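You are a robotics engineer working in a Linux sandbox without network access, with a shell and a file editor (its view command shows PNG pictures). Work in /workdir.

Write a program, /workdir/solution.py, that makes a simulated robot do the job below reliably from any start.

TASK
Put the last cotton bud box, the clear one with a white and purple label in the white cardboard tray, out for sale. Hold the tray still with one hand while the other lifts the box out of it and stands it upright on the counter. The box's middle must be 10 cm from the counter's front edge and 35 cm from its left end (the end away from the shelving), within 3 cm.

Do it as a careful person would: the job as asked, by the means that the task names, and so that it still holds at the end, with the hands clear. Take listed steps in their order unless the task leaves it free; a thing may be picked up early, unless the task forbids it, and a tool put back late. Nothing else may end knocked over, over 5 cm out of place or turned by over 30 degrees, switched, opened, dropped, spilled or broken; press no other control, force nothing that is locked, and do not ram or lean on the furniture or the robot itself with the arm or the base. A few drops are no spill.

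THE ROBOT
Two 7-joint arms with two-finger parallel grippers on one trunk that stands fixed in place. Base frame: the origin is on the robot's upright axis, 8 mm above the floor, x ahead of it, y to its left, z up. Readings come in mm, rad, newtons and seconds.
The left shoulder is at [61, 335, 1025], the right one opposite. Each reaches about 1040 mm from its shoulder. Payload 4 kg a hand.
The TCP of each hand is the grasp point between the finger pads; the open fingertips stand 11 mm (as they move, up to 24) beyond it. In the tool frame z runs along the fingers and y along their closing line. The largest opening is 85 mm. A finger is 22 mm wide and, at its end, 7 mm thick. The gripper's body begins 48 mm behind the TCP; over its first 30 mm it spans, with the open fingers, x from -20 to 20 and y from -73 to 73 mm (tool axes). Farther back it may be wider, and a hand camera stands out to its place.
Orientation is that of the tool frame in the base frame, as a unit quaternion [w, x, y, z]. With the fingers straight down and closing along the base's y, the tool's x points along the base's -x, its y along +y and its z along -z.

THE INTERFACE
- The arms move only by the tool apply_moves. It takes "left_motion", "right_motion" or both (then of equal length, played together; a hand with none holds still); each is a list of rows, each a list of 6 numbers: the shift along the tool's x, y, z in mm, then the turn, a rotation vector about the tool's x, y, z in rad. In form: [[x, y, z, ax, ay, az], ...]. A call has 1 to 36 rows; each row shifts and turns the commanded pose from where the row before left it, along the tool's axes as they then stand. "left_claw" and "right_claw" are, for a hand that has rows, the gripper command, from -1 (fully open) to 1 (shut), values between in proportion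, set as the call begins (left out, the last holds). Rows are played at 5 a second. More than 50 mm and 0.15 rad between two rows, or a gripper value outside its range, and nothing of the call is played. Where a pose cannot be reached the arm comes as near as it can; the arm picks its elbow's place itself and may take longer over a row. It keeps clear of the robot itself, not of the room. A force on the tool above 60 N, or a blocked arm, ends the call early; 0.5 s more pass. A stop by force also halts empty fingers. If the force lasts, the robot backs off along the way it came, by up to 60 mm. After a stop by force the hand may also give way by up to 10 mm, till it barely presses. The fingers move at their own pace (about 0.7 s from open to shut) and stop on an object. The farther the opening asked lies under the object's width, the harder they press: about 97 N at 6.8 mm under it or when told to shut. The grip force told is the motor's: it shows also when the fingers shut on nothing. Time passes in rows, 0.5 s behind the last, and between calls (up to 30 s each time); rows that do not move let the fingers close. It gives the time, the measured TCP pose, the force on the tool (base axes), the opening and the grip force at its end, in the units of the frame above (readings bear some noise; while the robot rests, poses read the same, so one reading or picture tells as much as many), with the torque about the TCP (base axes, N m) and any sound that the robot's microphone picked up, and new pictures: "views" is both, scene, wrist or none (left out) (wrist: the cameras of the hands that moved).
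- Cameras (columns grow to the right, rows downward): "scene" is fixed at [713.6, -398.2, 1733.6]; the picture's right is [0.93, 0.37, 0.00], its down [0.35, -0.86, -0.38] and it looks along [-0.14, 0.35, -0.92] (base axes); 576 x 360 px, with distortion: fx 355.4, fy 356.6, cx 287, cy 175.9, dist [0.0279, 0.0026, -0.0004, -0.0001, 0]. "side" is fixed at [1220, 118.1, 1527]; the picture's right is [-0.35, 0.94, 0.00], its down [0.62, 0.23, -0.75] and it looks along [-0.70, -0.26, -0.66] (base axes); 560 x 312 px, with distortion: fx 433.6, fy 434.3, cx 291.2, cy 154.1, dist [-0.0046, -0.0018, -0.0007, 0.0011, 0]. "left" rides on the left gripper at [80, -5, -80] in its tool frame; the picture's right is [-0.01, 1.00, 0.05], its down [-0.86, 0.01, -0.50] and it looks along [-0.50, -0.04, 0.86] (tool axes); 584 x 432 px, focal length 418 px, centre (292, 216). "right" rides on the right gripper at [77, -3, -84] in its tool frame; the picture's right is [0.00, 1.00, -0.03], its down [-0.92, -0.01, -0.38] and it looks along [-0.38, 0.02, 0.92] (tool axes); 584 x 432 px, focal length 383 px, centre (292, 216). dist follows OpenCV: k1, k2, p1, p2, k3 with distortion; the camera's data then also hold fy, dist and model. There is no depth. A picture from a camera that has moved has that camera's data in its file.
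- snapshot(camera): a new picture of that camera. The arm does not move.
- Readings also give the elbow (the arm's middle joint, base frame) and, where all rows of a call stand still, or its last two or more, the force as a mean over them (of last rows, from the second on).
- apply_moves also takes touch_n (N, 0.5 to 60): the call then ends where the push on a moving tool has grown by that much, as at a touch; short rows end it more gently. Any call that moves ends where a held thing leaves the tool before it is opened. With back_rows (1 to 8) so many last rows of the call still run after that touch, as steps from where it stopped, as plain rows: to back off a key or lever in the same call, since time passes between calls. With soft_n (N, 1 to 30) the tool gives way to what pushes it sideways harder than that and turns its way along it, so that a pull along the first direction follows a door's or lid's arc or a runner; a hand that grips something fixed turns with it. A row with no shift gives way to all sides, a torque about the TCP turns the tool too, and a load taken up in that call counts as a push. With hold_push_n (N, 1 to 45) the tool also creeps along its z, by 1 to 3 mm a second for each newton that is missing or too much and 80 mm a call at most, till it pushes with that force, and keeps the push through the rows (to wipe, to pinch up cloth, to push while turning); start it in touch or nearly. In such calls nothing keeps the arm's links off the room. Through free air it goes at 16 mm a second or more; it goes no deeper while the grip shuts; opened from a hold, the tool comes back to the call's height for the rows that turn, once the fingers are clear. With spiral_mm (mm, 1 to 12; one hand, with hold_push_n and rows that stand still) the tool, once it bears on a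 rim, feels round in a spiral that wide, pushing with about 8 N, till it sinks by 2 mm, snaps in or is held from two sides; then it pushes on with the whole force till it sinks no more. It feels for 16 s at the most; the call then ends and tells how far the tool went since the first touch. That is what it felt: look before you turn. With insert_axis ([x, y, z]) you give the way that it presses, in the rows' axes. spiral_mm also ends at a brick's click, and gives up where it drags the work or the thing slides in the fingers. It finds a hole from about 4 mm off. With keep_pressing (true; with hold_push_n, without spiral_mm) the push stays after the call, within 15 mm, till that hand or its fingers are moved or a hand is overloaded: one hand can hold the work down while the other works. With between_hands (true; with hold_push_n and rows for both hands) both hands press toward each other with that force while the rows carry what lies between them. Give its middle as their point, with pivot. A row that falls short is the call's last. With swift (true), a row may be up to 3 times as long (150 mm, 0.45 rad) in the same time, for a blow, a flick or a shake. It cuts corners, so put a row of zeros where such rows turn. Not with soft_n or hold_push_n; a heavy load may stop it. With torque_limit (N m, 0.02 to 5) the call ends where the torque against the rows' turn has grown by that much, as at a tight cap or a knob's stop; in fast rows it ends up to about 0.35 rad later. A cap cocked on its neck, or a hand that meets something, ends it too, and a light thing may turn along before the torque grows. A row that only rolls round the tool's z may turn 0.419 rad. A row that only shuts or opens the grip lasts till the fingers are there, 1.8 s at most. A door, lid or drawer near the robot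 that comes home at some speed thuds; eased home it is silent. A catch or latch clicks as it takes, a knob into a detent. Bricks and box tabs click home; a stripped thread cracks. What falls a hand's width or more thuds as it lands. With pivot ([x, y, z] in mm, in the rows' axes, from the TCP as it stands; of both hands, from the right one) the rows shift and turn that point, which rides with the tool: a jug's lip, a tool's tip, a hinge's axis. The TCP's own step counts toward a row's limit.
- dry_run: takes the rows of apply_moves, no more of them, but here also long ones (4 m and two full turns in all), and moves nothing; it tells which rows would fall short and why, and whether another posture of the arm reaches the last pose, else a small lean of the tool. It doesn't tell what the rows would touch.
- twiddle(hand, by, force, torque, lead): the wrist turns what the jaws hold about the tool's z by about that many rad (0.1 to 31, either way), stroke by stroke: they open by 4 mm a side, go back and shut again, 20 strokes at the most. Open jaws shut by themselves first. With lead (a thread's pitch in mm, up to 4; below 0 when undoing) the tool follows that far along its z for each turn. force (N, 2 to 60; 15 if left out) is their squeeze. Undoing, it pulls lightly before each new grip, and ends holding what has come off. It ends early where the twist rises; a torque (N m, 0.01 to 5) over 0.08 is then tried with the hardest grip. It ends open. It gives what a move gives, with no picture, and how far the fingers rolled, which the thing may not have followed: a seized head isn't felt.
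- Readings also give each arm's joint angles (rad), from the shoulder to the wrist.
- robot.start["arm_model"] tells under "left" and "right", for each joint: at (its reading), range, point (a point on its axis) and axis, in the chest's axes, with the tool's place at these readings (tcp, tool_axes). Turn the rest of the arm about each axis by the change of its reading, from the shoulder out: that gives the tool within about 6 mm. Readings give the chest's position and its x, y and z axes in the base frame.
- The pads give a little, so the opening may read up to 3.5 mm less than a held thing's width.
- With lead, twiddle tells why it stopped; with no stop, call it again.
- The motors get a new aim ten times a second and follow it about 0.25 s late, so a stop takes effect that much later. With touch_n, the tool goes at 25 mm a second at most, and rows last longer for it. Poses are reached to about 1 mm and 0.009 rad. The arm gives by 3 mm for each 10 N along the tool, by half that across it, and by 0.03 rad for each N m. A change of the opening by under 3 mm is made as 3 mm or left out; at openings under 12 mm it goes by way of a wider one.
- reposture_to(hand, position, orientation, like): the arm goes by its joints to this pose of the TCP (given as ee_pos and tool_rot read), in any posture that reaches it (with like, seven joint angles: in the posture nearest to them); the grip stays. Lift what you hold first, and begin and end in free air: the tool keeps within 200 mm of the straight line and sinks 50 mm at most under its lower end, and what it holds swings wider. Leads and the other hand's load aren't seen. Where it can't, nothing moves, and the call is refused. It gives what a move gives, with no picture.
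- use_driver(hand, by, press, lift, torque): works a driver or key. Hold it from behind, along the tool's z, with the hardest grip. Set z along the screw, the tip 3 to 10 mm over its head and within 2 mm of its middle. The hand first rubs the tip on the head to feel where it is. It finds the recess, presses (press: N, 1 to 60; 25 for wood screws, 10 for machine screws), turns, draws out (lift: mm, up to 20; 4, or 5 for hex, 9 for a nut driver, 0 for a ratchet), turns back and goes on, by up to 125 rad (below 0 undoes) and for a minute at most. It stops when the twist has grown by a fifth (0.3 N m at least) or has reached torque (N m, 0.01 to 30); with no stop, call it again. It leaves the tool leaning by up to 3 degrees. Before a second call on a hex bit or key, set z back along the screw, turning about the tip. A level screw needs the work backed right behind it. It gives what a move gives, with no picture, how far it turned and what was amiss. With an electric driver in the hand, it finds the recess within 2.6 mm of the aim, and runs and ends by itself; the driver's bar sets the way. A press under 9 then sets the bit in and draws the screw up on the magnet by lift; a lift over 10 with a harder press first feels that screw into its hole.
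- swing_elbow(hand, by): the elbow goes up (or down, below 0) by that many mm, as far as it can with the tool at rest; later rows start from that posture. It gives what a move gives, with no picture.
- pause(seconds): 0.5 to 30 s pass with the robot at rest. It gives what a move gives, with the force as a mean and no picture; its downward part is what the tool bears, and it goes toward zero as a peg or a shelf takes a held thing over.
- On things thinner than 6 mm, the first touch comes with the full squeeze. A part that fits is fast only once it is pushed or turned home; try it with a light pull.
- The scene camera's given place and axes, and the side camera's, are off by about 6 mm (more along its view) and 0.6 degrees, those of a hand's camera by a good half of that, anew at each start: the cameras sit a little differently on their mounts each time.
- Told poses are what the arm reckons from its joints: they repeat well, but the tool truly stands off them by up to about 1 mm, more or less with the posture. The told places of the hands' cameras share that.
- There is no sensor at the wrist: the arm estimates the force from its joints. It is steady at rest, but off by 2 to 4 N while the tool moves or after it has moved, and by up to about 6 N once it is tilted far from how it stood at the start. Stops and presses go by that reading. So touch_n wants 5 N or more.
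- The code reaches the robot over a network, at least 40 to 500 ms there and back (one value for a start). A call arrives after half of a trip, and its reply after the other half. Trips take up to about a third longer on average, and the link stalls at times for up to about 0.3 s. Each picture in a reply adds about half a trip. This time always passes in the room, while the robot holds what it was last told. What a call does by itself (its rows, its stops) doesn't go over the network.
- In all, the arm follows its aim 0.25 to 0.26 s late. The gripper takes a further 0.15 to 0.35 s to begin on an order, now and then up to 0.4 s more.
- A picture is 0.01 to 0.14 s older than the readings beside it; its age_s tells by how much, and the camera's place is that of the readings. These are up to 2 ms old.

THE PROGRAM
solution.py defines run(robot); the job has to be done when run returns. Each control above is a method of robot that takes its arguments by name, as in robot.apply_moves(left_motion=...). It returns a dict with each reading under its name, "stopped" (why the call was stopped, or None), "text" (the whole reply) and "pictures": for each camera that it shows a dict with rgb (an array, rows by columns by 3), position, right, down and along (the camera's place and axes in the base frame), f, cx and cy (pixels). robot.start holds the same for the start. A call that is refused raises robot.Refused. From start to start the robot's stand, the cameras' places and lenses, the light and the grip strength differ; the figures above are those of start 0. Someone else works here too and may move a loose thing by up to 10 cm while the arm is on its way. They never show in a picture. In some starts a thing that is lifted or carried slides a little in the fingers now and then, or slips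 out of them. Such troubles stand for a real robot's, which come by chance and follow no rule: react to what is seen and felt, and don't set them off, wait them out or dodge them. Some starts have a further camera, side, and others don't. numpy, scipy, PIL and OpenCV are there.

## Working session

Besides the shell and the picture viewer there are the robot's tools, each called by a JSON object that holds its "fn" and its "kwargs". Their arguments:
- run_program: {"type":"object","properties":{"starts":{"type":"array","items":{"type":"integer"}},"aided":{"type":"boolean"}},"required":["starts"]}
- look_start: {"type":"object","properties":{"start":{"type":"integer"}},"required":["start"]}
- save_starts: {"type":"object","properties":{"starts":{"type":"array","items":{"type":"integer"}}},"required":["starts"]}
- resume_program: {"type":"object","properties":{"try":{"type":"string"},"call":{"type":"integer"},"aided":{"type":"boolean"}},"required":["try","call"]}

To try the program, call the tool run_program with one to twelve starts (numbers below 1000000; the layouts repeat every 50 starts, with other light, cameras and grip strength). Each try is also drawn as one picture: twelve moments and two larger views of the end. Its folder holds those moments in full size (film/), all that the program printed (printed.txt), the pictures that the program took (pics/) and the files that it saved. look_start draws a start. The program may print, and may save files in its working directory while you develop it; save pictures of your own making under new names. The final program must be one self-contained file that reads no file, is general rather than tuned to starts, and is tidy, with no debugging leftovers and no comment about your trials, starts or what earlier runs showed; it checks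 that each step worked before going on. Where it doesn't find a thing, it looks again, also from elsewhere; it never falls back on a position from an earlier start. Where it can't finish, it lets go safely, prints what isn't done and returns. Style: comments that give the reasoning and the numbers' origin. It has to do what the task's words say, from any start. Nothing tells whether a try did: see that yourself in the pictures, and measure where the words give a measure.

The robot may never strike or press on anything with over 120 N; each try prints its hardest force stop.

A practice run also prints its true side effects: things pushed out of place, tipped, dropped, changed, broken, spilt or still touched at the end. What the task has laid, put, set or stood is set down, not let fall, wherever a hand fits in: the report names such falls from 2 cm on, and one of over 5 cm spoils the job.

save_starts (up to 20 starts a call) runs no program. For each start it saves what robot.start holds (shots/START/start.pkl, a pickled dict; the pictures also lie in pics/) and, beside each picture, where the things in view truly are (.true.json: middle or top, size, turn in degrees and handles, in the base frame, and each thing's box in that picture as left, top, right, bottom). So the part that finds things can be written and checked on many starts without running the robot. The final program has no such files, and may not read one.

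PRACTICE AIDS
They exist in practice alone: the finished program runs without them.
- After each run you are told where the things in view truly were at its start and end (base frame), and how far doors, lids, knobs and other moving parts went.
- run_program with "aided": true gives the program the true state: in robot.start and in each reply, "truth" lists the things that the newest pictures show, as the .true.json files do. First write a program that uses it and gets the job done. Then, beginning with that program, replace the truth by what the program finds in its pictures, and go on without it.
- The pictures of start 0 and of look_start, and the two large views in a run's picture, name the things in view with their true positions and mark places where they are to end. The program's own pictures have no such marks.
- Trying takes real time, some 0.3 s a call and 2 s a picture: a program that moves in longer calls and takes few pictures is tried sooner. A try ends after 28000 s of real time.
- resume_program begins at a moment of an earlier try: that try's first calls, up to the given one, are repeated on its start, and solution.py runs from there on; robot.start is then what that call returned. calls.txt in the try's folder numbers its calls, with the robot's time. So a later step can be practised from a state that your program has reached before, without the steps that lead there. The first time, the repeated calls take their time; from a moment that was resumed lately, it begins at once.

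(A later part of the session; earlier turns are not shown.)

View /workdir/dev/scenes0.png

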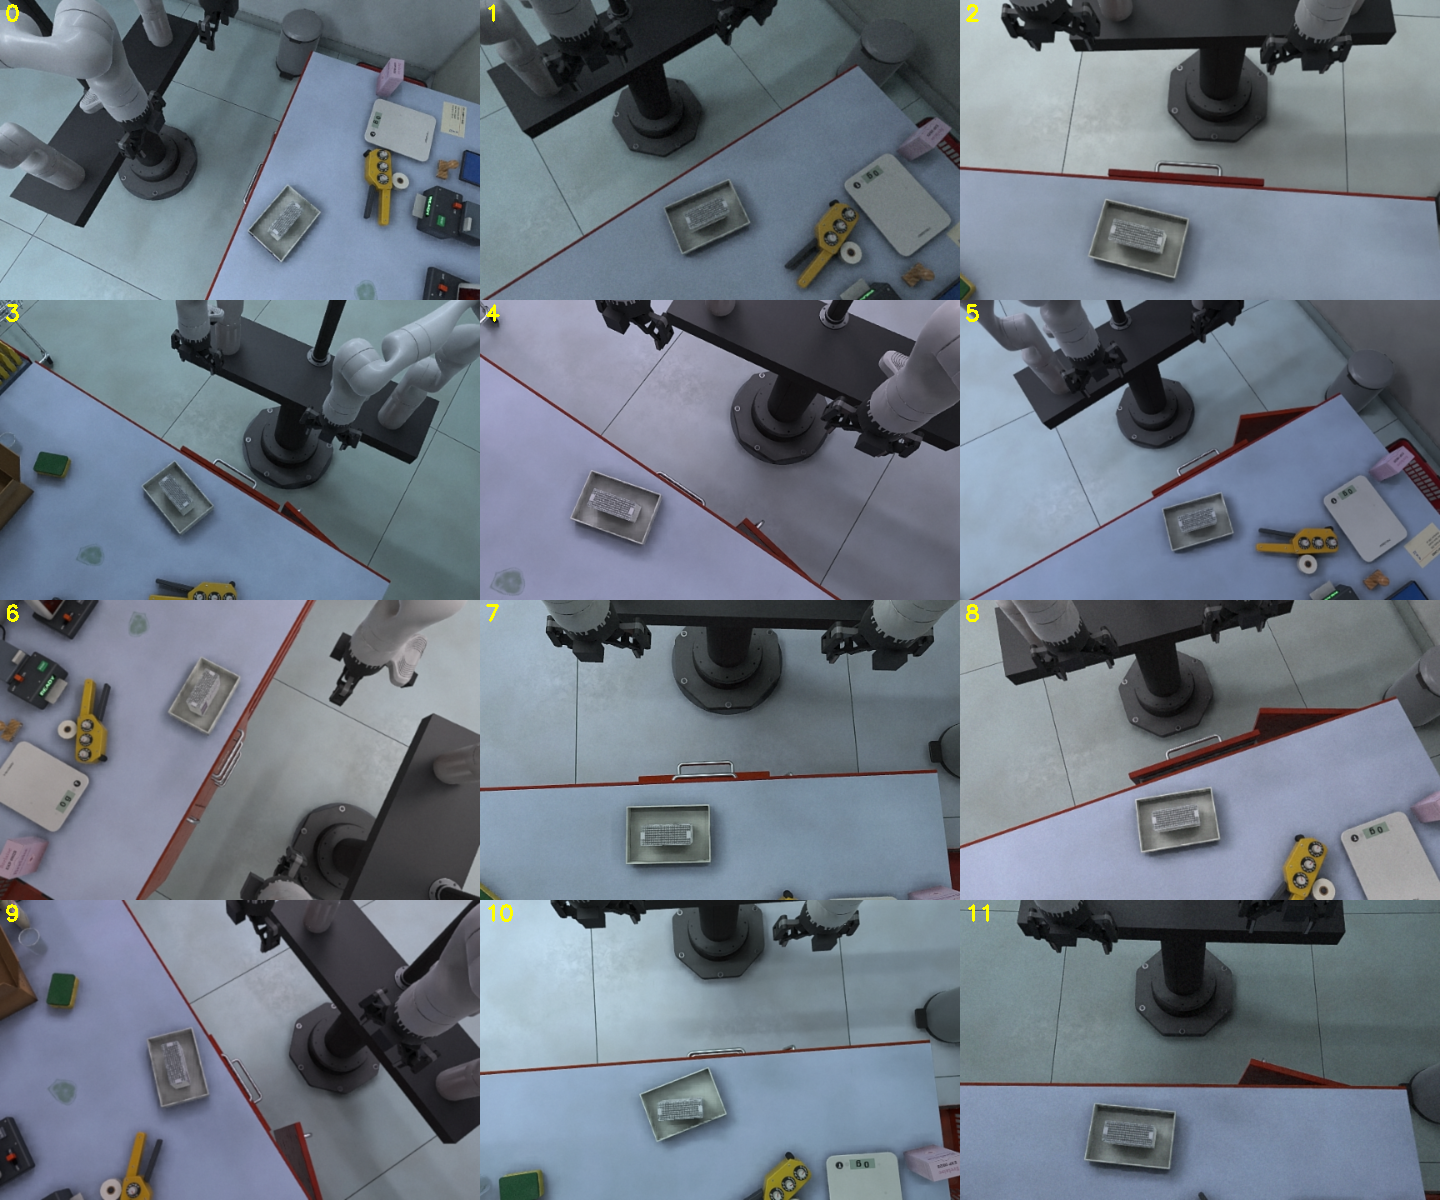

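View /workdir/dev/scenes1.png

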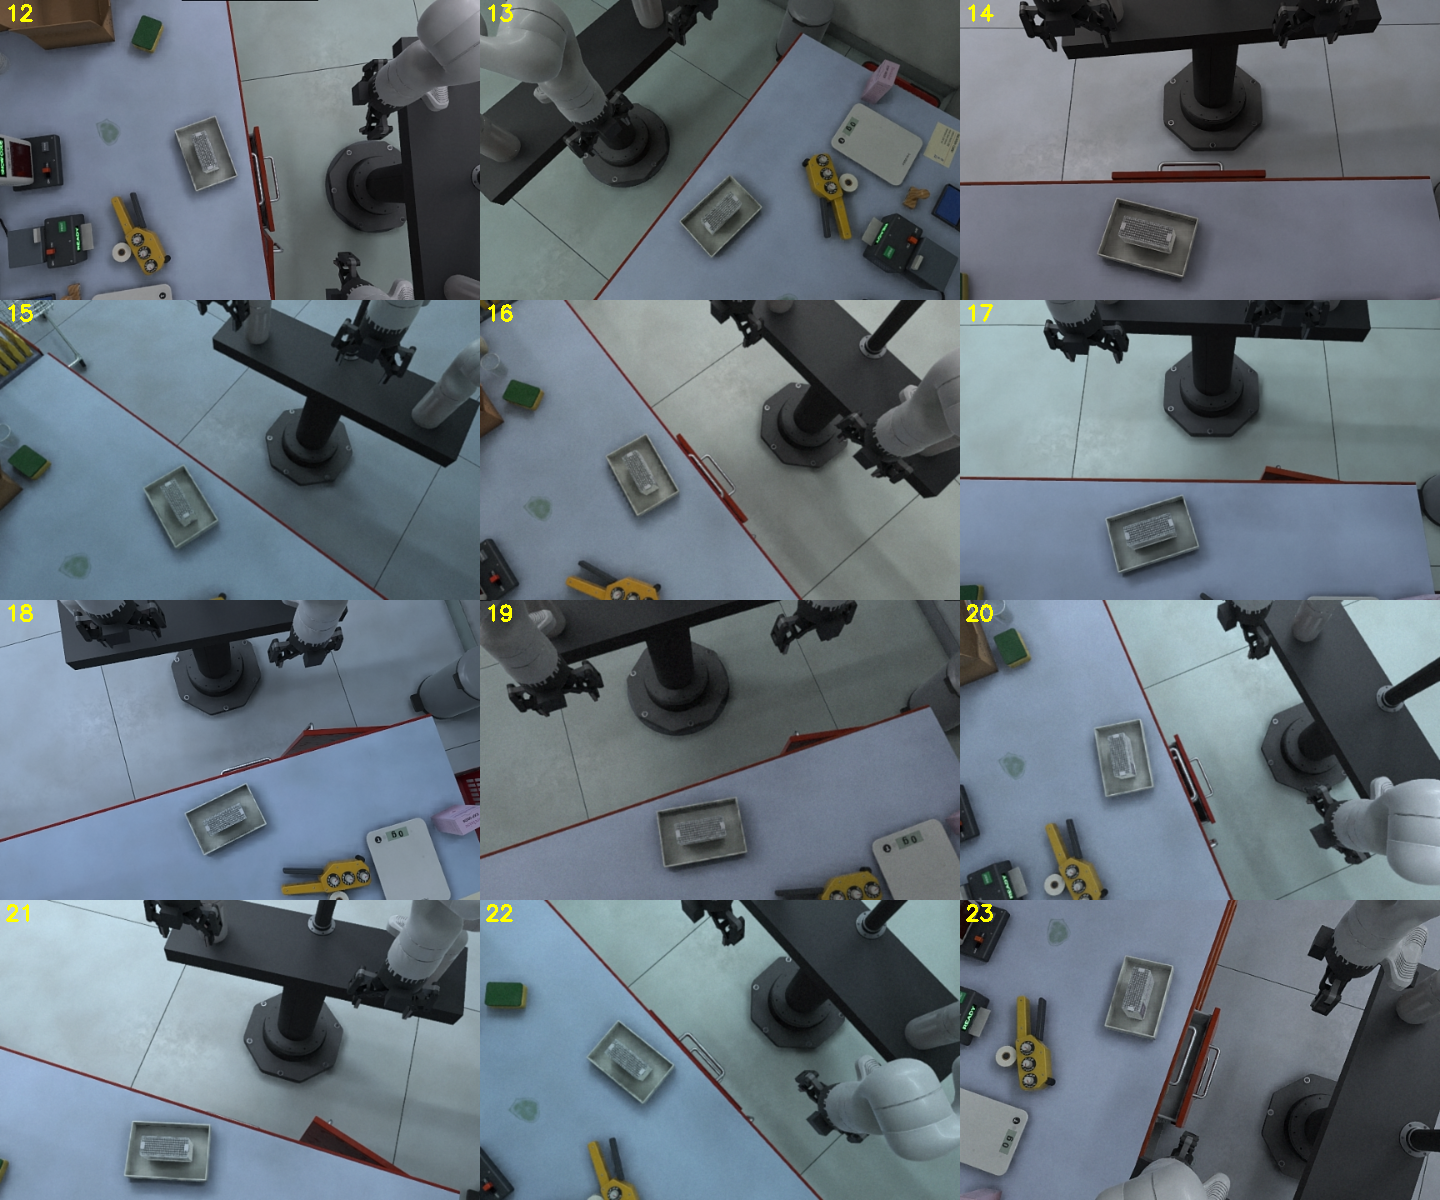

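```bash
cd /workdir; cat > solution.py <<'E'
import numpy as np, pickle
from scipy.spatial.transform import Rotation as Rot

def pose(r,h):
    w,x,y,z=r[h+'_tool_rot']
    return np.array(r[h+'_ee_pos'],float),Rot.from_quat([x,y,z,w]).as_matrix()
def down(yaw,tilt=0.):
    return Rot.from_euler('z',yaw).as_matrix()@np.diag([-1.,1,-1])@Rot.from_euler('y',tilt).as_matrix()
class B:
    def __init__(s,robot): s.robot=robot; s.r=robot.start
    def move(s,step=40,**kw):
        n=1;plan={}
        for h in('left','right'):
            if h in kw:
                p1,R1=kw.pop(h);p0,R0=pose(s.r,h)
                rv=Rot.from_matrix(R0.T@R1).as_rotvec();d=np.array(p1)-p0
                plan[h]=(R0,d,rv);n=max(n,int(np.ceil(np.linalg.norm(d)/step)),int(np.ceil(np.linalg.norm(rv)/.13)))
        for h,(R0,d,rv) in plan.items():
            kw[h+'_motion']=[[*map(float,(R0@Rot.from_rotvec(rv*i/n).as_matrix()).T@d/n),*map(float,rv/n)] for i in range(n)]
        s.r=s.robot.apply_moves(**kw)
        print(s.r['text'],'\n')
        return s.r
def run(robot):
    b=B(robot)
    th={t['name']:t for t in robot.start['truth']} if isinstance(robot.start['truth'],list) else {t['name']:t for t in robot.start['truth']['things']}
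    t=th['display tray'];x=th['cotton bud box'];c=th['stocking counter']
    z=t['foot_top_z'][0];a=np.radians(t['yaw'])
    T=np.array([*t['centre'][:2],z])
    ca=np.radians(c['yaw']);cu=np.array([np.cos(ca),np.sin(ca),0]);cv=np.array([-cu[1],cu[0],0])
    corner=np.array(c['top'])-cu*c['size'][0]/2-cv*c['size'][1]/2
    b.move(left=(corner+[80,-60,260],down(0,.3)),right=(T+[-20,-60,260],down(0,.2)),views='both')
    b.move(left=(corner+[100,-200,260],down(-.7,.3)),right=(T+[0,0,200],down(a+1.57,0)),views='both')
    u=np.array([np.cos(a),np.sin(a),0]);v=np.array([-u[1],u[0],0]);Z=np.array([0,0,1.])
    Rr=down(a+np.pi/2,-.45)
    P=T-u*(t['size'][0]/2-2)-v*(t['size'][1]/2-30)+Z*(t['size'][2]-4)
    Rl=down(np.radians(x['yaw']),0)
    X=np.array([*x['centre'][:2],x['foot_top_z'][1]])
    b.move(left=(X+v*80+Z*120,Rl),right=(P+Z*100,Rr),right_claw=.2,views='both')
    b.move(left=(X+v*40+Z*80,Rl),right=(P+Z*40,Rr),views='both')
    b.move(right=(P,Rr),touch_n=8,views='both')
    b.move(right=(P,Rr),right_claw=.7)
    b.move(right=(P,Rr),right_claw=.95,views='both')
    b.move(left=(X+Z*40,Rl),views='both')
    b.move(left=(X-Z*25,Rl),step=15,views='both')
    for w in (52,48,45,42,39):
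        b.move(left=(X-Z*25,Rl),left_claw=1-w/42.5)
    b.move(left=(X+Z*18,Rl),step=10,views='both')
    G=corner+350*cu+100*cv;G[2]=X[2]
    Rg=down(ca)
    b.move(left=(G+Z*18,Rg),step=20,views='both')
    b.move(left=(G-Z*40,Rg),touch_n=6,step=3,views='both')
    b.move(left=pose(b.r,'left'),left_claw=-1)
    b.move(left=(G+Z*100,Rg),views='both')
    b.move(right=(P,Rr),right_claw=.2)
    b.move(right=(P+Z*150,Rr),views='both')
E
```

```text
(no output)
```

{"fn": "run_program", "kwargs": {"starts": [0], "aided": true}}

```text
start 0: the program crashed; ended at 25 s after 15 calls; force stops 0; side effects: none; picture: runs/004_start0/film.png
truly, at the start (base frame, mm): display tray middle [784.0, -210.0, 809.0], turned -20.0 degrees; cotton bud box middle [784.0, -210.0, 834.0], turned -110.0 degrees; stocking counter top [1029.0, -233.0, 792.0], turned -91.0 degrees
truly, at the end (base frame, mm): display tray middle [784.0, -210.0, 809.0], turned -20.0 degrees; cotton bud box middle [784.0, -210.0, 834.0], turned -110.0 degrees; stocking counter top [1029.0, -233.0, 792.0], turned -91.0 degrees; labels drawer middle [855.0, -107.0, 649.0], slid to 0.0 (shut 0.0, open 380.0); counter scale tare button middle [966.0, 180.0, 812.0], slid to -0.0 (shut 0.0, open 2.0); labeller hundreds dial middle [1007.0, 106.0, 839.0], turned to 30.0 degrees (shut 0.0, open 270.0); labeller trigger middle [1008.0, -51.0, 812.0], turned to -0.0 degrees (shut 0.0, open 15.0); labeller tens dial middle [1015.0, 67.0, 839.0], turned to 60.0 degrees (shut 0.0, open 270.0); face cream carton middle [963.0, 394.0, 847.0], turned -81.0 degrees; labeller units dial middle [1023.0, 27.0, 839.0], turned to 0.0 degrees (shut 0.0, open 270.0); price labeller middle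 [1036.0, 10.0, 812.0], turned -78.0 degrees
truly, parts that move: counter scale tare button slides from 0 (shut) to 2 (open) mm: -0 at the start, -0 to -0 on the way, -0 at the end; labels drawer slides from 0 (shut) to 380 (open) mm: 0 at the start, 0 to 0 on the way, 0 at the end; labeller trigger turns from 0 (shut) to 15 (open) degrees: -0 at the start, -0 to -0 on the way, -0 at the end; labeller hundreds dial turns from 0 (shut) to 270 (open) degrees: 30 at the start, 30 to 30 on the way, 30 at the end; labeller tens dial turns from 0 (shut) to 270 (open) degrees: 60 at the start, 60 to 60 on the way, 60 at the end; labeller units dial turns from 0 (shut) to 270 (open) degrees: 0 at the start, 0 to 0 on the way, 0 at the end
_ft_force: [0.2, -0.9, -0.3]
left_torque: [0.0, 0.35, -0.15]
left_grip_width: 42.4
left_gripper_force: 0.3
left_joint angles: [0.093, 1.115, -1.475, 0.387, 1.269, 2.049, 3.068]
left_elbow: [435.1, 307.2, 1215.2]
left hand out of reach, approached as far as the arm can: row 1 (row 1: joint 6, 7 at its end (1 is at the shoulder); short by 31.0 mm and 0.105 rad)
right_ee_pos: [677.9, -247.4, 942.6]
right_tool_rot: [0.067, -0.327, 0.94, 0.07]
right_ft_force: [-0.2, -0.5, 2.3]
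right_torque: [-0.02, 0.12, 0.15]
right_grip_width: 2.4
right_gripper_force: 0.1
right_joint angles: [-0.323, 1.449, -2.115, 1.052, 1.66, 1.925, 3.06]
right_elbow: [451.2, -476.9, 1082.1]
left joints allow a turn about the tool's z of: [0.0, -6.109]
chest position: [0.0, -0.0, 1024.9]
chest axes: [[1.0, 0.0, 0.0], [0.0, 1.0, 0.0], [0.0, 0.0, 1.0]] 

time_s: 24.4
left_ee_pos: [656.8, 164.6, 1027.3]
left_tool_rot: [-0.043, 0.232, 0.972, -0.001]
left_ft_force: [-2.2, -0.3, 0.8]
left_torque: [-0.07, -0.01, -0.09]
left_grip_width: 39.2
left_gripper_force: 0.1
left_joint angles: [0.086, 1.131, -1.559, 0.421, 1.339, 2.047, 3.053]
left_elbow: [438.1, 308.8, 1209.1]
left hand out of reach, approached as far as the arm can: row 1 (row 1: joint 6, 7 at its end (1 is at the shoulder); short by 31.0 mm and 0.105 rad)
right_ee_pos: [677.9, -247.5, 942.6]
right_tool_rot: [0.067, -0.327, 0.94, 0.07]
right_ft_force: [-0.2, -0.9, 2.0]
right_torque: [0.06, 0.1, 0.13]
right_grip_width: 2.8
right_gripper_force: 0.2
right_joint angles: [-0.323, 1.449, -2.115, 1.052, 1.66, 1.925, 3.06]
right_elbow: [451.2, -476.9, 1082.1]
left joints allow a turn about the tool's z of: [0.0, -6.109]
chest position: [0.0, -0.0, 1024.9]
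chest axes: [[1.0, 0.0, 0.0], [0.0, 1.0, 0.0], [0.0, 0.0, 1.0]] 

Traceback (most recent call last):
  File "solution.py", line 47, in run
    b.move(left=(X+Z*18,Rl),step=10,views='both')
    ~~~~~~^^^^^^^^^^^^^^^^^^^^^^^^^^^^^^^^^^^^^^^
  File "solution.py", line 20, in move
    s.r=s.robot.apply_moves(**kw)
        ~~~~~~~~~~~~~~~~~~~^^^^^^
Refused: the rows must be a list of 1 to 36 entries
```

```bash
cd /workdir; ls runs/004_start0 runs/004_start0/pics; head -70 runs/004_start0/printed.txt | grep -v chest
```

```text
runs/004_start0:
calls.txt
film
film.png
pics
printed.txt
solution.py

runs/004_start0/pics:
000_left.json
000_left.png
000_right.json
000_right.png
000_scene.json
000_scene.png
000_side.json
000_side.png
001_left.json
001_left.png
001_right.json
001_right.png
001_scene.json
001_scene.png
002_left.json
002_left.png
002_right.json
002_right.png
002_scene.json
002_scene.png
003_left.json
003_left.png
003_right.json
003_right.png
003_scene.json
003_scene.png
004_left.json
004_left.png
004_right.json
004_right.png
004_scene.json
004_scene.png
005_right.json
005_right.png
005_scene.json
005_scene.png
007_right.json
007_right.png
007_scene.json
007_scene.png
008_left.json
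008_left.png
008_scene.json
008_scene.png
009_left.json
009_left.png
009_scene.json
009_scene.png
time_s: 2.8
left_ee_pos: [628.9, 280.7, 1081.6]
left_tool_rot: [-0.087, 0.001, 0.996, 0.0]
left_ft_force: [-1.0, -1.2, -0.7]
left_torque: [0.35, -0.19, 0.07]
left_grip_width: 85.2
left_gripper_force: 0.1
left_joint angles: [0.073, 0.881, -0.024, 0.386, 0.003, 2.049, 3.054]
left_elbow: [384.0, 311.9, 1292.0]
left hand out of reach, approached as far as the arm can: row 7 (row 7: joint 6, 7 at its end (1 is at the shoulder); short by 17.0 mm and 0.017 rad)
right_ee_pos: [636.6, -244.8, 1072.1]
right_tool_rot: [-0.063, -0.001, 0.998, -0.001]
right_ft_force: [1.0, -1.0, -0.7]
right_torque: [-0.1, 0.25, 0.17]
right_grip_width: 85.2
right_gripper_force: 0.1
right_joint angles: [0.019, 0.894, -0.567, 0.459, 0.415, 1.967, 2.862]
right_elbow: [386.0, -330.0, 1290.7]
left joints allow a turn about the tool's z of: [0.0, -6.109]
right joints allow a turn about the tool's z of: [6.109, -0.175]

time_s: 4.0
left_ee_pos: [630.3, 280.1, 1080.9]
left_tool_rot: [-0.087, 0.005, 0.996, 0.0]
left_ft_force: [-1.5, -0.8, -0.8]
left_torque: [0.21, -0.28, 0.05]
left_grip_width: 85.2
left_gripper_force: 0.1
left_joint angles: [0.075, 0.892, -0.026, 0.368, 0.007, 2.056, 3.061]
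left_elbow: [387.0, 310.9, 1289.0]
left hand out of reach, approached as far as the arm can: row 1 (row 1: joint 6, 7 at its end (1 is at the shoulder); short by 13.0 mm and 0.052 rad)
right_ee_pos: [650.6, -241.1, 1064.6]
right_tool_rot: [-0.058, -0.061, 0.996, 0.002]
right_ft_force: [-0.4, -2.5, -1.1]
right_torque: [0.18, 0.04, -0.03]
right_grip_width: 85.2
right_gripper_force: 0.1
right_joint angles: [0.047, 0.944, -0.567, 0.368, 0.445, 1.99, 3.002]
right_elbow: [399.1, -320.0, 1274.1]
left joints allow a turn about the tool's z of: [0.0, -6.109]
right joints allow a turn about the tool's z of: [6.283, 0.0]

time_s: 5.9
left_ee_pos: [636.8, 261.8, 1075.2]
left_tool_rot: [-0.08, 0.046, 0.996, 0.001]
left_ft_force: [-1.9, 0.2, 0.9]
left_torque: [-0.06, -0.17, -0.04]
left_grip_width: 85.2
left_gripper_force: 0.0
left_joint angles: [0.059, 0.923, -0.326, 0.342, 0.253, 2.051, 3.053]
left_elbow: [394.1, 315.9, 1280.1]
left hand out of reach, approached as far as the arm can: row 1 (row 1: joint 6, 7 at its end (1 is at the shoulder); short by 11.0 mm and 0.035 rad)
right_ee_pos: [654.4, -241.5, 1054.9]
right_tool_rot: [-0.043, -0.096, 0.994, 0.008]
right_ft_force: [0.2, -0.9, -1.0]
right_torque: [0.05, 0.1, 0.04]
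right_grip_width: 34.0
right_gripper_force: 0.1
right_joint angles: [0.009, 0.909, -0.592, 0.487, 0.438, 1.89, 3.046]
right_elbow: [390.1, -334.1, 1285.9]
left joints allow a turn about the tool's z of: [0.0, -6.283]
right joints allow a turn about the tool's z of: [6.283, 0.0]

time_s: 7.3
```

View /workdir/runs/004_start0/film.png

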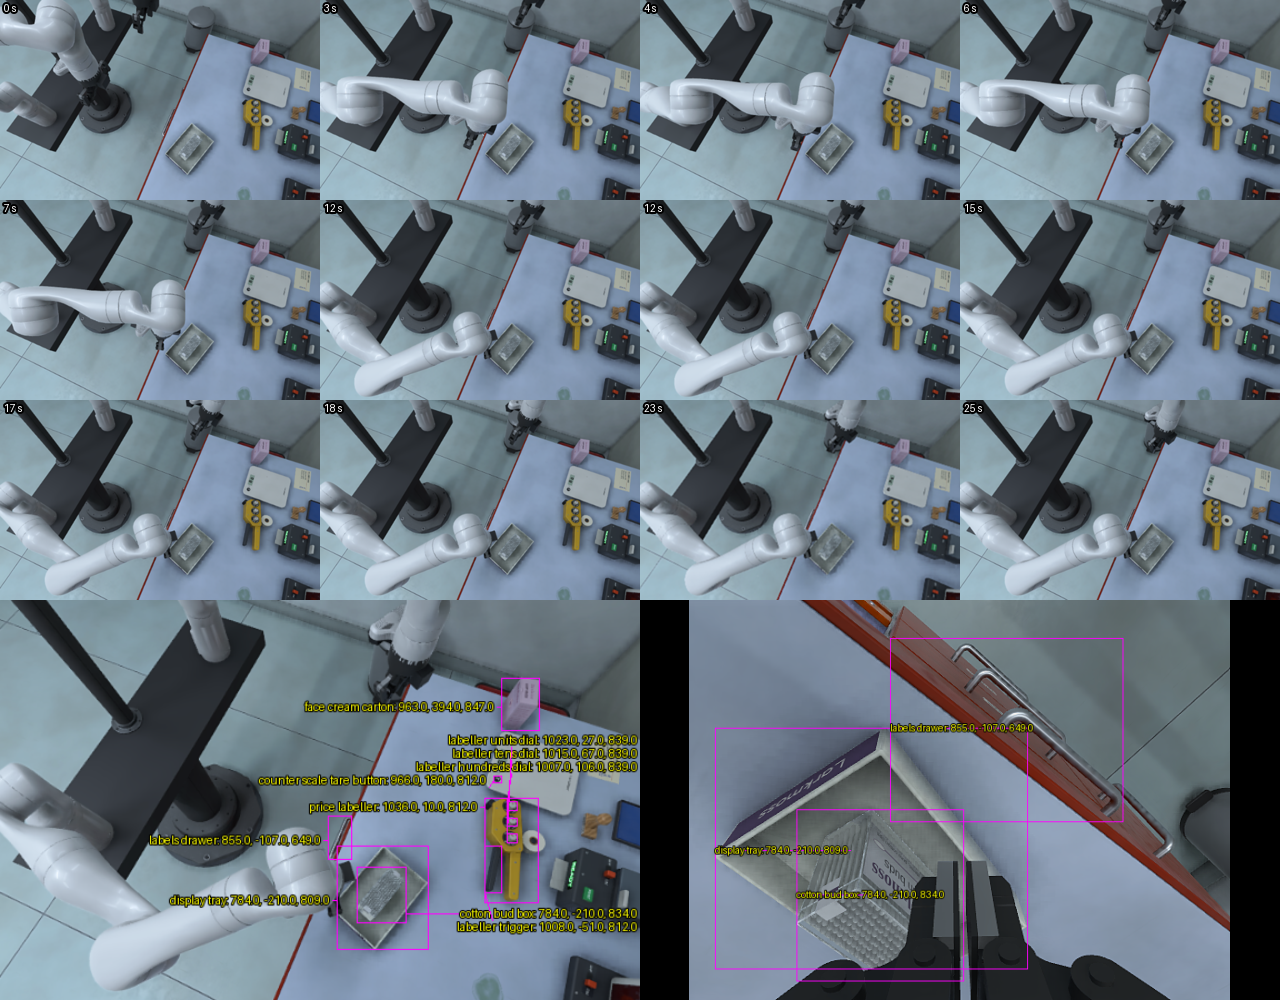

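```bash
cd /workdir; cat > dev/reach.py <<'E'
import json,glob,numpy as np,os
S={'left':np.array([61,335,1025.]),'right':np.array([61,-335,1025.])}
Z=np.array([0,0,1.])
for i in sorted(int(x) for x in os.listdir('shots')):
    th={}
    for f in glob.glob(f'shots/{i}/pics/*.true.json'):
        for t in json.load(open(f))['things']: th[t['name']]=t
    b=th['cotton bud box'];a=np.radians(b['yaw']+90);P=np.array(b['centre'])+Z*12
    out=[]
    for h,s in(('left',-1),('right',1)):
        hd=np.array([np.cos(a+s*np.pi/2),np.sin(a+s*np.pi/2),0])
        out.append([int(np.linalg.norm(P-310*(np.sin(t)*hd-np.cos(t)*Z)-S[h])) for t in np.radians([15,30,45,60])])
    print(i,b['centre'],b['yaw']+90,out,min(min(o[1:]) for o in out))
E
python3 dev/reach.py
python3 - <<'E'
s=open('/workdir/solution.py').read()
i=s.index("    b.move(left=(corner+[80")
s=s[:i]+'''    u=np.array([np.cos(a),np.sin(a),0]);v=np.array([-u[1],u[0],0]);Z=np.array([0,0,1.])
    b.move(left=([520,250,z+260],aim(-1.57,.1)),right=([520,-200,z+260],aim(1.57,.1)))
    b.move(left=(corner+[40,-90,200],aim(0,.5)),right=(T+[-40,-30,200],aim(0,.55)),views='both')
    b.move(left=(T+[-60,150,160],aim(-.7,.9)),right=(T+[-30,-80,150],aim(1.,.7)),views='both')
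    Rl=aim(a,.8)
    P=T-u*22+v*(t['size'][1]/2-2)+Z*(t['size'][2]+2)
    Rr=aim(a+np.pi/2,.55)
    X=np.array([*x['centre'][:2],x['foot_top_z'][1]])
    b.move(right=(X-v*80+Z*70,Rr),left=(P+Z*70-u*20,Rl),left_claw=.2,views='both')
    b.move(left=(P+Z*30,Rl),views='both')
    b.move(left=(P,Rl),touch_n=8,views='both')
    b.move(left=(P,Rl),left_claw=.7)
    b.move(left=(P,Rl),left_claw=.97,views='both')
    b.move(right=(X+Z*40-v*30,Rr),views='both')
    b.move(right=(X-Z*25,Rr),step=15,views='both')
    robot.snapshot(camera='side');robot.snapshot(camera='left')
    for w in (52,48,44.5,41):
        b.move(right=(X-Z*25,Rr),right_claw=1-w/42.5)
    b.move(right=(X+Z*18,Rr),step=10,views='both')
    robot.snapshot(camera='side');robot.snapshot(camera='left')
    b.move(left=(P,Rl),left_claw=.4)
    b.move(left=(P+Z*60-u*40,Rl),views='both')
    b.move(left=(corner+[40,-90,200],aim(-.7,.8)),left_claw=-1,views='both')
    G=corner+350*cu+100*cv;G[2]=X[2]
    Rg=aim(.8,.55)
    b.move(right=(G+Z*18,Rg),step=20,views='both')
    b.move(right=(G-Z*40,Rg),touch_n=6,step=3,views='both')
    b.move(right=pose(b.r,'right'),right_claw=-1)
    b.move(right=(G+Z*80-[40,40,0],Rg),views='both')
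    robot.snapshot(camera='left')
def aim(hd,t):
    h=np.array([np.cos(hd),np.sin(hd),0]);Z=np.array([0,0,1.])
    z=np.sin(t)*h-np.cos(t)*Z;x=np.cos(t)*h+np.sin(t)*Z
    return np.column_stack([x,np.cross(z,x),z])
'''
open('/workdir/solution.py','w').write(s)
E
```

```text
0 [784.0, -210.0, 834.0] -20.0 [[893, 877, 867, 866], [707, 676, 654, 644]] 644
1 [696.0, -166.0, 833.0] -11.0 [[784, 755, 735, 726], [637, 612, 596, 591]] 591
2 [733.0, -238.0, 862.0] -14.0 [[863, 834, 812, 800], [669, 647, 633, 628]] 628
3 [688.0, -163.0, 848.0] -21.0 [[791, 775, 766, 764], [620, 581, 552, 536]] 536
4 [743.0, -274.0, 825.0] 8.0 [[861, 806, 760, 731], [702, 714, 730, 748]] 714
5 [778.0, -218.0, 824.0] -21.0 [[892, 877, 869, 868], [698, 666, 645, 635]] 635
6 [775.0, -174.0, 832.0] 0.0 [[841, 801, 771, 753], [728, 719, 717, 722]] 717
7 [717.0, -134.0, 816.0] 3.0 [[765, 723, 691, 673], [678, 669, 668, 674]] 668
8 [733.0, -71.0, 844.0] -7.0 [[767, 742, 725, 718], [699, 669, 648, 639]] 639
9 [693.0, -141.0, 847.0] -19.0 [[781, 764, 754, 753], [631, 592, 563, 547]] 547
10 [777.0, -145.0, 864.0] 1.0 [[832, 792, 761, 742], [741, 729, 723, 724]] 723
11 [752.0, -86.0, 828.0] -4.0 [[783, 755, 735, 726], [715, 691, 677, 673]] 673
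12 [797.0, -91.0, 834.0] 19.0 [[800, 745, 700, 671], [789, 797, 809, 823]] 671
13 [712.0, -64.0, 824.0] -7.0 [[742, 717, 702, 697], [678, 647, 627, 619]] 619
14 [744.0, -241.0, 839.0] -20.0 [[878, 857, 844, 839], [667, 639, 619, 612]] 612
15 [751.0, -150.0, 840.0] -24.0 [[841, 833, 830, 834], [678, 635, 602, 584]] 584
16 [781.0, -135.0, 846.0] -10.0 [[842, 817, 801, 793], [728, 702, 684, 676]] 676
17 [797.0, -124.0, 825.0] 20.0 [[813, 755, 708, 677], [783, 795, 811, 829]] 677
18 [739.0, -45.0, 847.0] 15.0 [[735, 685, 645, 620], [742, 738, 740, 748]] 620
19 [755.0, -105.0, 816.0] -9.0 [[799, 776, 762, 757], [705, 677, 660, 654]] 654
20 [752.0, -197.0, 865.0] -16.0 [[859, 836, 820, 812], [688, 659, 638, 628]] 628
21 [765.0, -220.0, 842.0] 13.0 [[845, 787, 739, 707], [734, 746, 761, 778]] 707
22 [738.0, -120.0, 839.0] 12.0 [[770, 718, 677, 650], [718, 718, 723, 734]] 650
23 [729.0, -36.0, 846.0] 11.0 [[727, 682, 647, 626], [730, 720, 716, 720]] 626
24 [731.0, -180.0, 855.0] -6.0 [[818, 783, 756, 740], [680, 663, 653, 651]] 651
25 [736.0, -115.0, 833.0] 14.0 [[763, 709, 666, 639], [718, 721, 729, 741]] 639
26 [774.0, -135.0, 818.0] -10.0 [[831, 808, 793, 787], [717, 691, 675, 670]] 670
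27 [755.0, -83.0, 841.0] -4.0 [[787, 758, 738, 728], [720, 696, 681, 675]] 675
28 [703.0, -209.0, 826.0] -19.0 [[823, 802, 789, 785], [628, 597, 577, 570]] 570
29 [704.0, -151.0, 839.0] -11.0 [[784, 756, 737, 729], [648, 621, 603, 597]] 597
30 [755.0, -36.0, 832.0] 12.0 [[747, 702, 668, 647], [753, 746, 745, 751]] 647
31 [789.0, -156.0, 835.0] 6.0 [[837, 792, 757, 735], [752, 750, 753, 761]] 735
32 [739.0, -126.0, 818.0] 12.0 [[771, 719, 679, 654], [714, 716, 723, 736]] 654
33 [688.0, -170.0, 845.0] -12.0 [[783, 754, 734, 724], [630, 603, 585, 579]] 579
34 [720.0, -75.0, 826.0] 13.0 [[730, 680, 641, 617], [709, 707, 710, 720]] 617
35 [677.0, -182.0, 868.0] -20.0 [[795, 775, 761, 755], [613, 576, 548, 533]] 533
```

{"fn": "run_program", "kwargs": {"starts": [0], "aided": true}}

```text
start 0: the program ran to its end; ended at 49 s after 27 calls; force stops 0; side effects: display tray was pushed out of place; picture: runs/005_start0/film.png
truly, at the start (base frame, mm): display tray middle [784.0, -210.0, 809.0], turned -20.0 degrees; cotton bud box middle [784.0, -210.0, 834.0], turned -110.0 degrees; stocking counter top [1029.0, -233.0, 792.0], turned -91.0 degrees
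truly, at the end (base frame, mm): display tray middle [768.0, 39.0, 809.0], turned -43.0 degrees; cotton bud box middle [766.0, 93.0, 834.0], turned -133.0 degrees; stocking counter top [1029.0, -233.0, 792.0], turned -91.0 degrees; face cream carton middle [963.0, 394.0, 847.0], turned -81.0 degrees; counter scale tare button middle [966.0, 180.0, 812.0], slid to -0.0 (shut 0.0, open 2.0); labeller hundreds dial middle [1007.0, 106.0, 839.0], turned to 30.0 degrees (shut 0.0, open 270.0); labeller tens dial middle [1015.0, 67.0, 839.0], turned to 60.0 degrees (shut 0.0, open 270.0); labeller units dial middle [1023.0, 27.0, 839.0], turned to 0.0 degrees (shut 0.0, open 270.0); price labeller middle [1036.0, 10.0, 812.0], turned -78.0 degrees; labeller trigger middle [1008.0, -51.0, 812.0], turned to -0.0 degrees (shut 0.0, open 15.0); labels drawer middle [855.0, -107.0, 649.0], slid to 0.0 (shut 0.0, open 380.0); price label roll middle [1078.0, 47.0, 810.0], turned -78.0 degrees; counter scale middle [1049.0, 237.0, 802.0], turned -91.0 degrees
truly, parts that move: counter scale tare button slides from 0 (shut) to 2 (open) mm: -0 at the start, -0 to -0 on the way, -0 at the end; labeller trigger turns from 0 (shut) to 15 (open) degrees: -0 at the start, -0 to -0 on the way, -0 at the end; labels drawer slides from 0 (shut) to 380 (open) mm: 0 at the start, 0 to 0 on the way, 0 at the end; labeller units dial turns from 0 (shut) to 270 (open) degrees: 0 at the start, 0 to 0 on the way, 0 at the end; labeller hundreds dial turns from 0 (shut) to 270 (open) degrees: 30 at the start, 30 to 30 on the way, 30 at the end; labeller tens dial turns from 0 (shut) to 270 (open) degrees: 60 at the start, 60 to 60 on the way, 60 at the end; print button slides from 0 (shut) to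 3 (open) mm: -0 at the start, -0 to -0 on the way, -0 at the end; testers drawer slides from 0 (shut) to 380 (open) mm: 0 at the start, 0 to 0 on the way, 0 at the end
3, 0.365]
left_ft_force: [0.4, 0.2, -2.5]
left_torque: [-0.05, 0.01, -0.11]
left_grip_width: 85.2
left_gripper_force: 0.1
left_joint angles: [-0.826, 0.806, -0.899, 1.463, -0.061, 0.585, 1.011]
left_elbow: [258.1, 556.1, 1320.1]
right_ee_pos: [770.0, 97.8, 888.6]
right_tool_rot: [-0.106, 0.886, 0.375, 0.253]
right_ft_force: [-2.3, -3.2, 4.1]
right_torque: [0.1, 0.02, 0.13]
right_grip_width: 43.2
right_gripper_force: 20.2
right_joint angles: [0.407, 1.077, -0.232, 0.75, 0.044, 0.794, 0.314]
right_elbow: [402.2, -189.0, 1225.0]
right joints allow a turn about the tool's z of: [3.665, -2.967]
chest position: [0.0, -0.0, 1024.9]
chest axes: [[1.0, 0.0, 0.0], [0.0, 1.0, 0.0], [0.0, 0.0, 1.0]]
stopped in row 4 (right hand): the force on the tool changed by as much as was asked; the commanded pose now lies on the row's line, as far along as the tool got 

time_s: 46.5
left_ee_pos: [716.2, 358.2, 991.0]
left_tool_rot: [0.134, 0.866, -0.313, 0.365]
left_ft_force: [0.5, 0.3, -2.5]
left_mean force: [0.42, 0.26, -2.53]
left_torque: [-0.05, 0.02, -0.13]
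left_grip_width: 85.2
left_gripper_force: 0.1
left_joint angles: [-0.826, 0.806, -0.899, 1.463, -0.061, 0.585, 1.011]
left_elbow: [258.1, 556.1, 1320.1]
right_ee_pos: [769.4, 97.7, 889.2]
right_tool_rot: [-0.106, 0.887, 0.375, 0.249]
right_ft_force: [-2.4, -1.1, 1.0]
right_mean force: [-2.25, -2.05, 1.9]
right_torque: [0.1, -0.18, -0.05]
right_grip_width: 85.2
right_gripper_force: 0.1
right_joint angles: [0.408, 1.082, -0.232, 0.737, 0.044, 0.812, 0.314]
right_elbow: [401.8, -188.1, 1224.0]
right joints allow a turn about the tool's z of: [3.665, -2.967]
chest position: [0.0, -0.0, 1024.9]
chest axes: [[1.0, 0.0, 0.0], [0.0, 1.0, 0.0], [0.0, 0.0, 1.0]] 

time_s: 48.6
left_ee_pos: [716.1, 358.2, 991.1]
left_tool_rot: [0.134, 0.866, -0.314, 0.365]
left_ft_force: [0.7, 0.4, -2.2]
left_torque: [-0.06, 0.1, -0.11]
left_grip_width: 85.2
left_gripper_force: 0.1
left_joint angles: [-0.826, 0.806, -0.899, 1.463, -0.061, 0.585, 1.011]
left_elbow: [258.1, 556.1, 1320.1]
right_ee_pos: [729.8, 57.7, 951.8]
right_tool_rot: [-0.105, 0.886, 0.375, 0.251]
right_ft_force: [-1.1, -2.4, 2.4]
right_torque: [0.04, 0.05, 0.17]
right_grip_width: 85.2
right_gripper_force: 0.1
right_joint angles: [0.344, 0.871, -0.258, 0.99, 0.031, 0.771, 0.325]
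right_elbow: [364.1, -227.1, 1297.1]
right joints allow a turn about the tool's z of: [3.84, -3.142]
chest position: [0.0, -0.0, 1024.9]
chest axes: [[1.0, 0.0, 0.0], [0.0, 1.0, 0.0], [0.0, 0.0, 1.0]]
```

```bash
cd /workdir; cat > dev/log.py <<'E'
import sys,re
for k,b in enumerate(open(sys.argv[1]+'/printed.txt').read().split('time_s')[1:]):
    L=[l for l in b.split('\n') if re.search('ee_pos|ft_force|grip|stopp|reach|sound|heard',l)]
    print(k+1,' '.join(l.split(': ',1)[1] if '_' in l.split(':')[0] else l for l in L))
E
python3 dev/log.py runs/005_start0; cat > dev/sheet.py <<'E'
import sys,cv2,numpy as np
d=sys.argv[1];ims=[]
for n in sys.argv[2:]:
    im=cv2.imread(f'{d}/pics/{n}.png');c=np.zeros((432,584,3),np.uint8);h,w=min(432,im.shape[0]),min(584,im.shape[1]);c[:h,:w]=im[:h,:w];cv2.putText(c,n,(5,20),0,.6,(0,255,255),2);ims.append(c)
k=3 if len(ims)>4 else 2
ims+=[ims[0]*0]*(-len(ims)%k)
cv2.imwrite('dev/sheet.png',np.vstack([np.hstack(ims[j:j+k]) for j in range(0,len(ims),k)]))
E
ls runs/005_start0/pics | grep png | tr '\n' ' '; python3 dev/sheet.py runs/005_start0 002_left 002_right 003_left 003_right 005_left 009_right
```

```text
1 [519.9, 249.9, 1051.1] [0.5, -0.2, 0.0] 85.2 0.1 [520.0, -200.1, 1052.0] [-1.5, -0.8, -0.3] 85.2 0.1
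2 [716.2, 359.1, 992.2] [0.4, -1.2, 0.7] 85.2 0.1 [744.0, -238.8, 991.9] [-2.8, -2.0, 1.0] 85.2 0.0
3 [722.8, -59.3, 949.7] [-0.2, -0.3, -2.1] 85.2 0.2 [753.8, -291.1, 941.9] [-1.1, -0.1, 2.1] 85.2 0.0
4 [775.8, -109.9, 901.2] [1.3, -0.7, 0.4] 34.4 0.1 [756.4, -284.8, 942.0] [-0.3, -1.4, 5.4] 85.2 0.0
5 [795.0, -115.5, 858.4] [0.3, -1.4, -0.5] 34.4 0.1 [756.4, -284.9, 942.2] [0.5, -2.4, 4.0] 85.2 0.1
6 [795.1, -115.1, 828.5] [1.3, -1.3, -0.9] 34.4 0.7 [756.4, -284.9, 942.1] [0.4, -2.4, 4.1] 85.2 0.2
7 [795.2, -115.2, 830.0] [0.9, -0.4, -0.7] 12.4 0.1 [756.4, -285.0, 942.1] [0.5, -2.2, 4.1] 85.2 0.1
8 [794.7, -116.5, 828.9] [1.0, -2.1, 2.0] 2.8 91.0 [756.4, -284.9, 942.1] [0.4, -2.4, 4.1] 85.2 0.0
9 [794.6, -116.3, 828.9] [0.1, -1.5, 2.3] 2.8 90.7 [773.9, -238.8, 912.3] [0.0, -0.7, 3.4] 85.2 0.2
10 [794.7, -116.2, 828.9] [0.0, -1.0, 2.5] 2.8 91.6 [785.0, -209.8, 847.3] [-0.3, -2.4, 2.0] 85.2 0.0
11 [794.8, -116.2, 828.9] [0.1, -0.9, 2.6] 2.8 91.0 [783.8, -210.3, 847.2] [-0.2, -1.1, 2.6] 52.4 0.4
12 [794.8, -116.1, 828.9] [0.1, -0.9, 2.5] 2.8 91.0 [783.3, -209.2, 847.8] [-1.0, -1.4, 5.8] 52.4 44.1
13 [794.8, -116.1, 828.9] [2.7, -1.7, 1.9] 2.8 91.0 [783.7, -209.4, 847.6] [-4.5, -1.2, 9.0] 52.4 92.9
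14 [794.9, -116.1, 828.9] [-0.1, -0.7, 3.0] 2.8 91.4 [783.8, -209.5, 847.7] [-2.9, 0.0, 8.4] 52.4 92.4
15 [794.9, -116.1, 829.0] [0.7, -1.2, 0.9] 2.8 90.7 [785.1, -210.9, 887.3] [-2.5, -1.4, 3.4] 42.8 25.7 stopped in row 5 (right hand): the held thing left the tool; the commanded pose is now the measured one 
16 [794.9, -116.0, 828.9] [0.7, -0.4, -1.0] 26.0 0.1 [785.2, -210.9, 887.2] [-2.4, -1.4, 3.3] 42.8 26.1
17 [757.2, -101.8, 889.4] [2.4, -1.0, -0.4] 26.0 0.1 [785.2, -210.8, 886.9] [-2.5, -2.5, 2.5] 42.8 25.5
18 [716.2, 358.1, 991.0] [0.4, 0.2, -2.6] 85.2 0.1 [785.4, -210.8, 887.5] [-2.2, 0.0, 1.8] 42.8 25.5
19 [716.1, 358.3, 991.1] [0.4, 0.0, -2.3] 85.2 0.1 [769.3, 97.3, 889.7] [-1.7, -2.4, 2.2] 43.2 20.9
20 [716.2, 358.2, 991.1] [0.4, 0.2, -2.5] 85.2 0.1 [770.0, 97.8, 888.6] [-2.3, -3.2, 4.1] 43.2 20.2 stopped in row 4 (right hand): the force on the tool changed by as much as was asked; the commanded pose now lies on the row's line, as far along as the tool got 
21 [716.2, 358.2, 991.0] [0.5, 0.3, -2.5] 85.2 0.1 [769.4, 97.7, 889.2] [-2.4, -1.1, 1.0] 85.2 0.1
22 [716.1, 358.2, 991.1] [0.7, 0.4, -2.2] 85.2 0.1 [729.8, 57.7, 951.8] [-1.1, -2.4, 2.4] 85.2 0.1
000_left.png 000_right.png 000_scene.png 000_side.png 002_left.png 002_right.png 002_scene.png 003_left.png 003_right.png 003_scene.png 004_left.png 004_right.png 004_scene.png 005_left.png 005_scene.png 006_left.png 006_scene.png 008_left.png 008_scene.png 009_right.png 009_scene.png 010_right.png 010_scene.png 011_side.png 012_left.png 018_right.png 018_scene.png 019_side.png 020_left.png 022_left.png 022_scene.png 023_left.png 023_scene.png 024_right.png 024_scene.png 025_right.png 025_scene.png 027_right.png 027_scene.png 028_left.png 
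```

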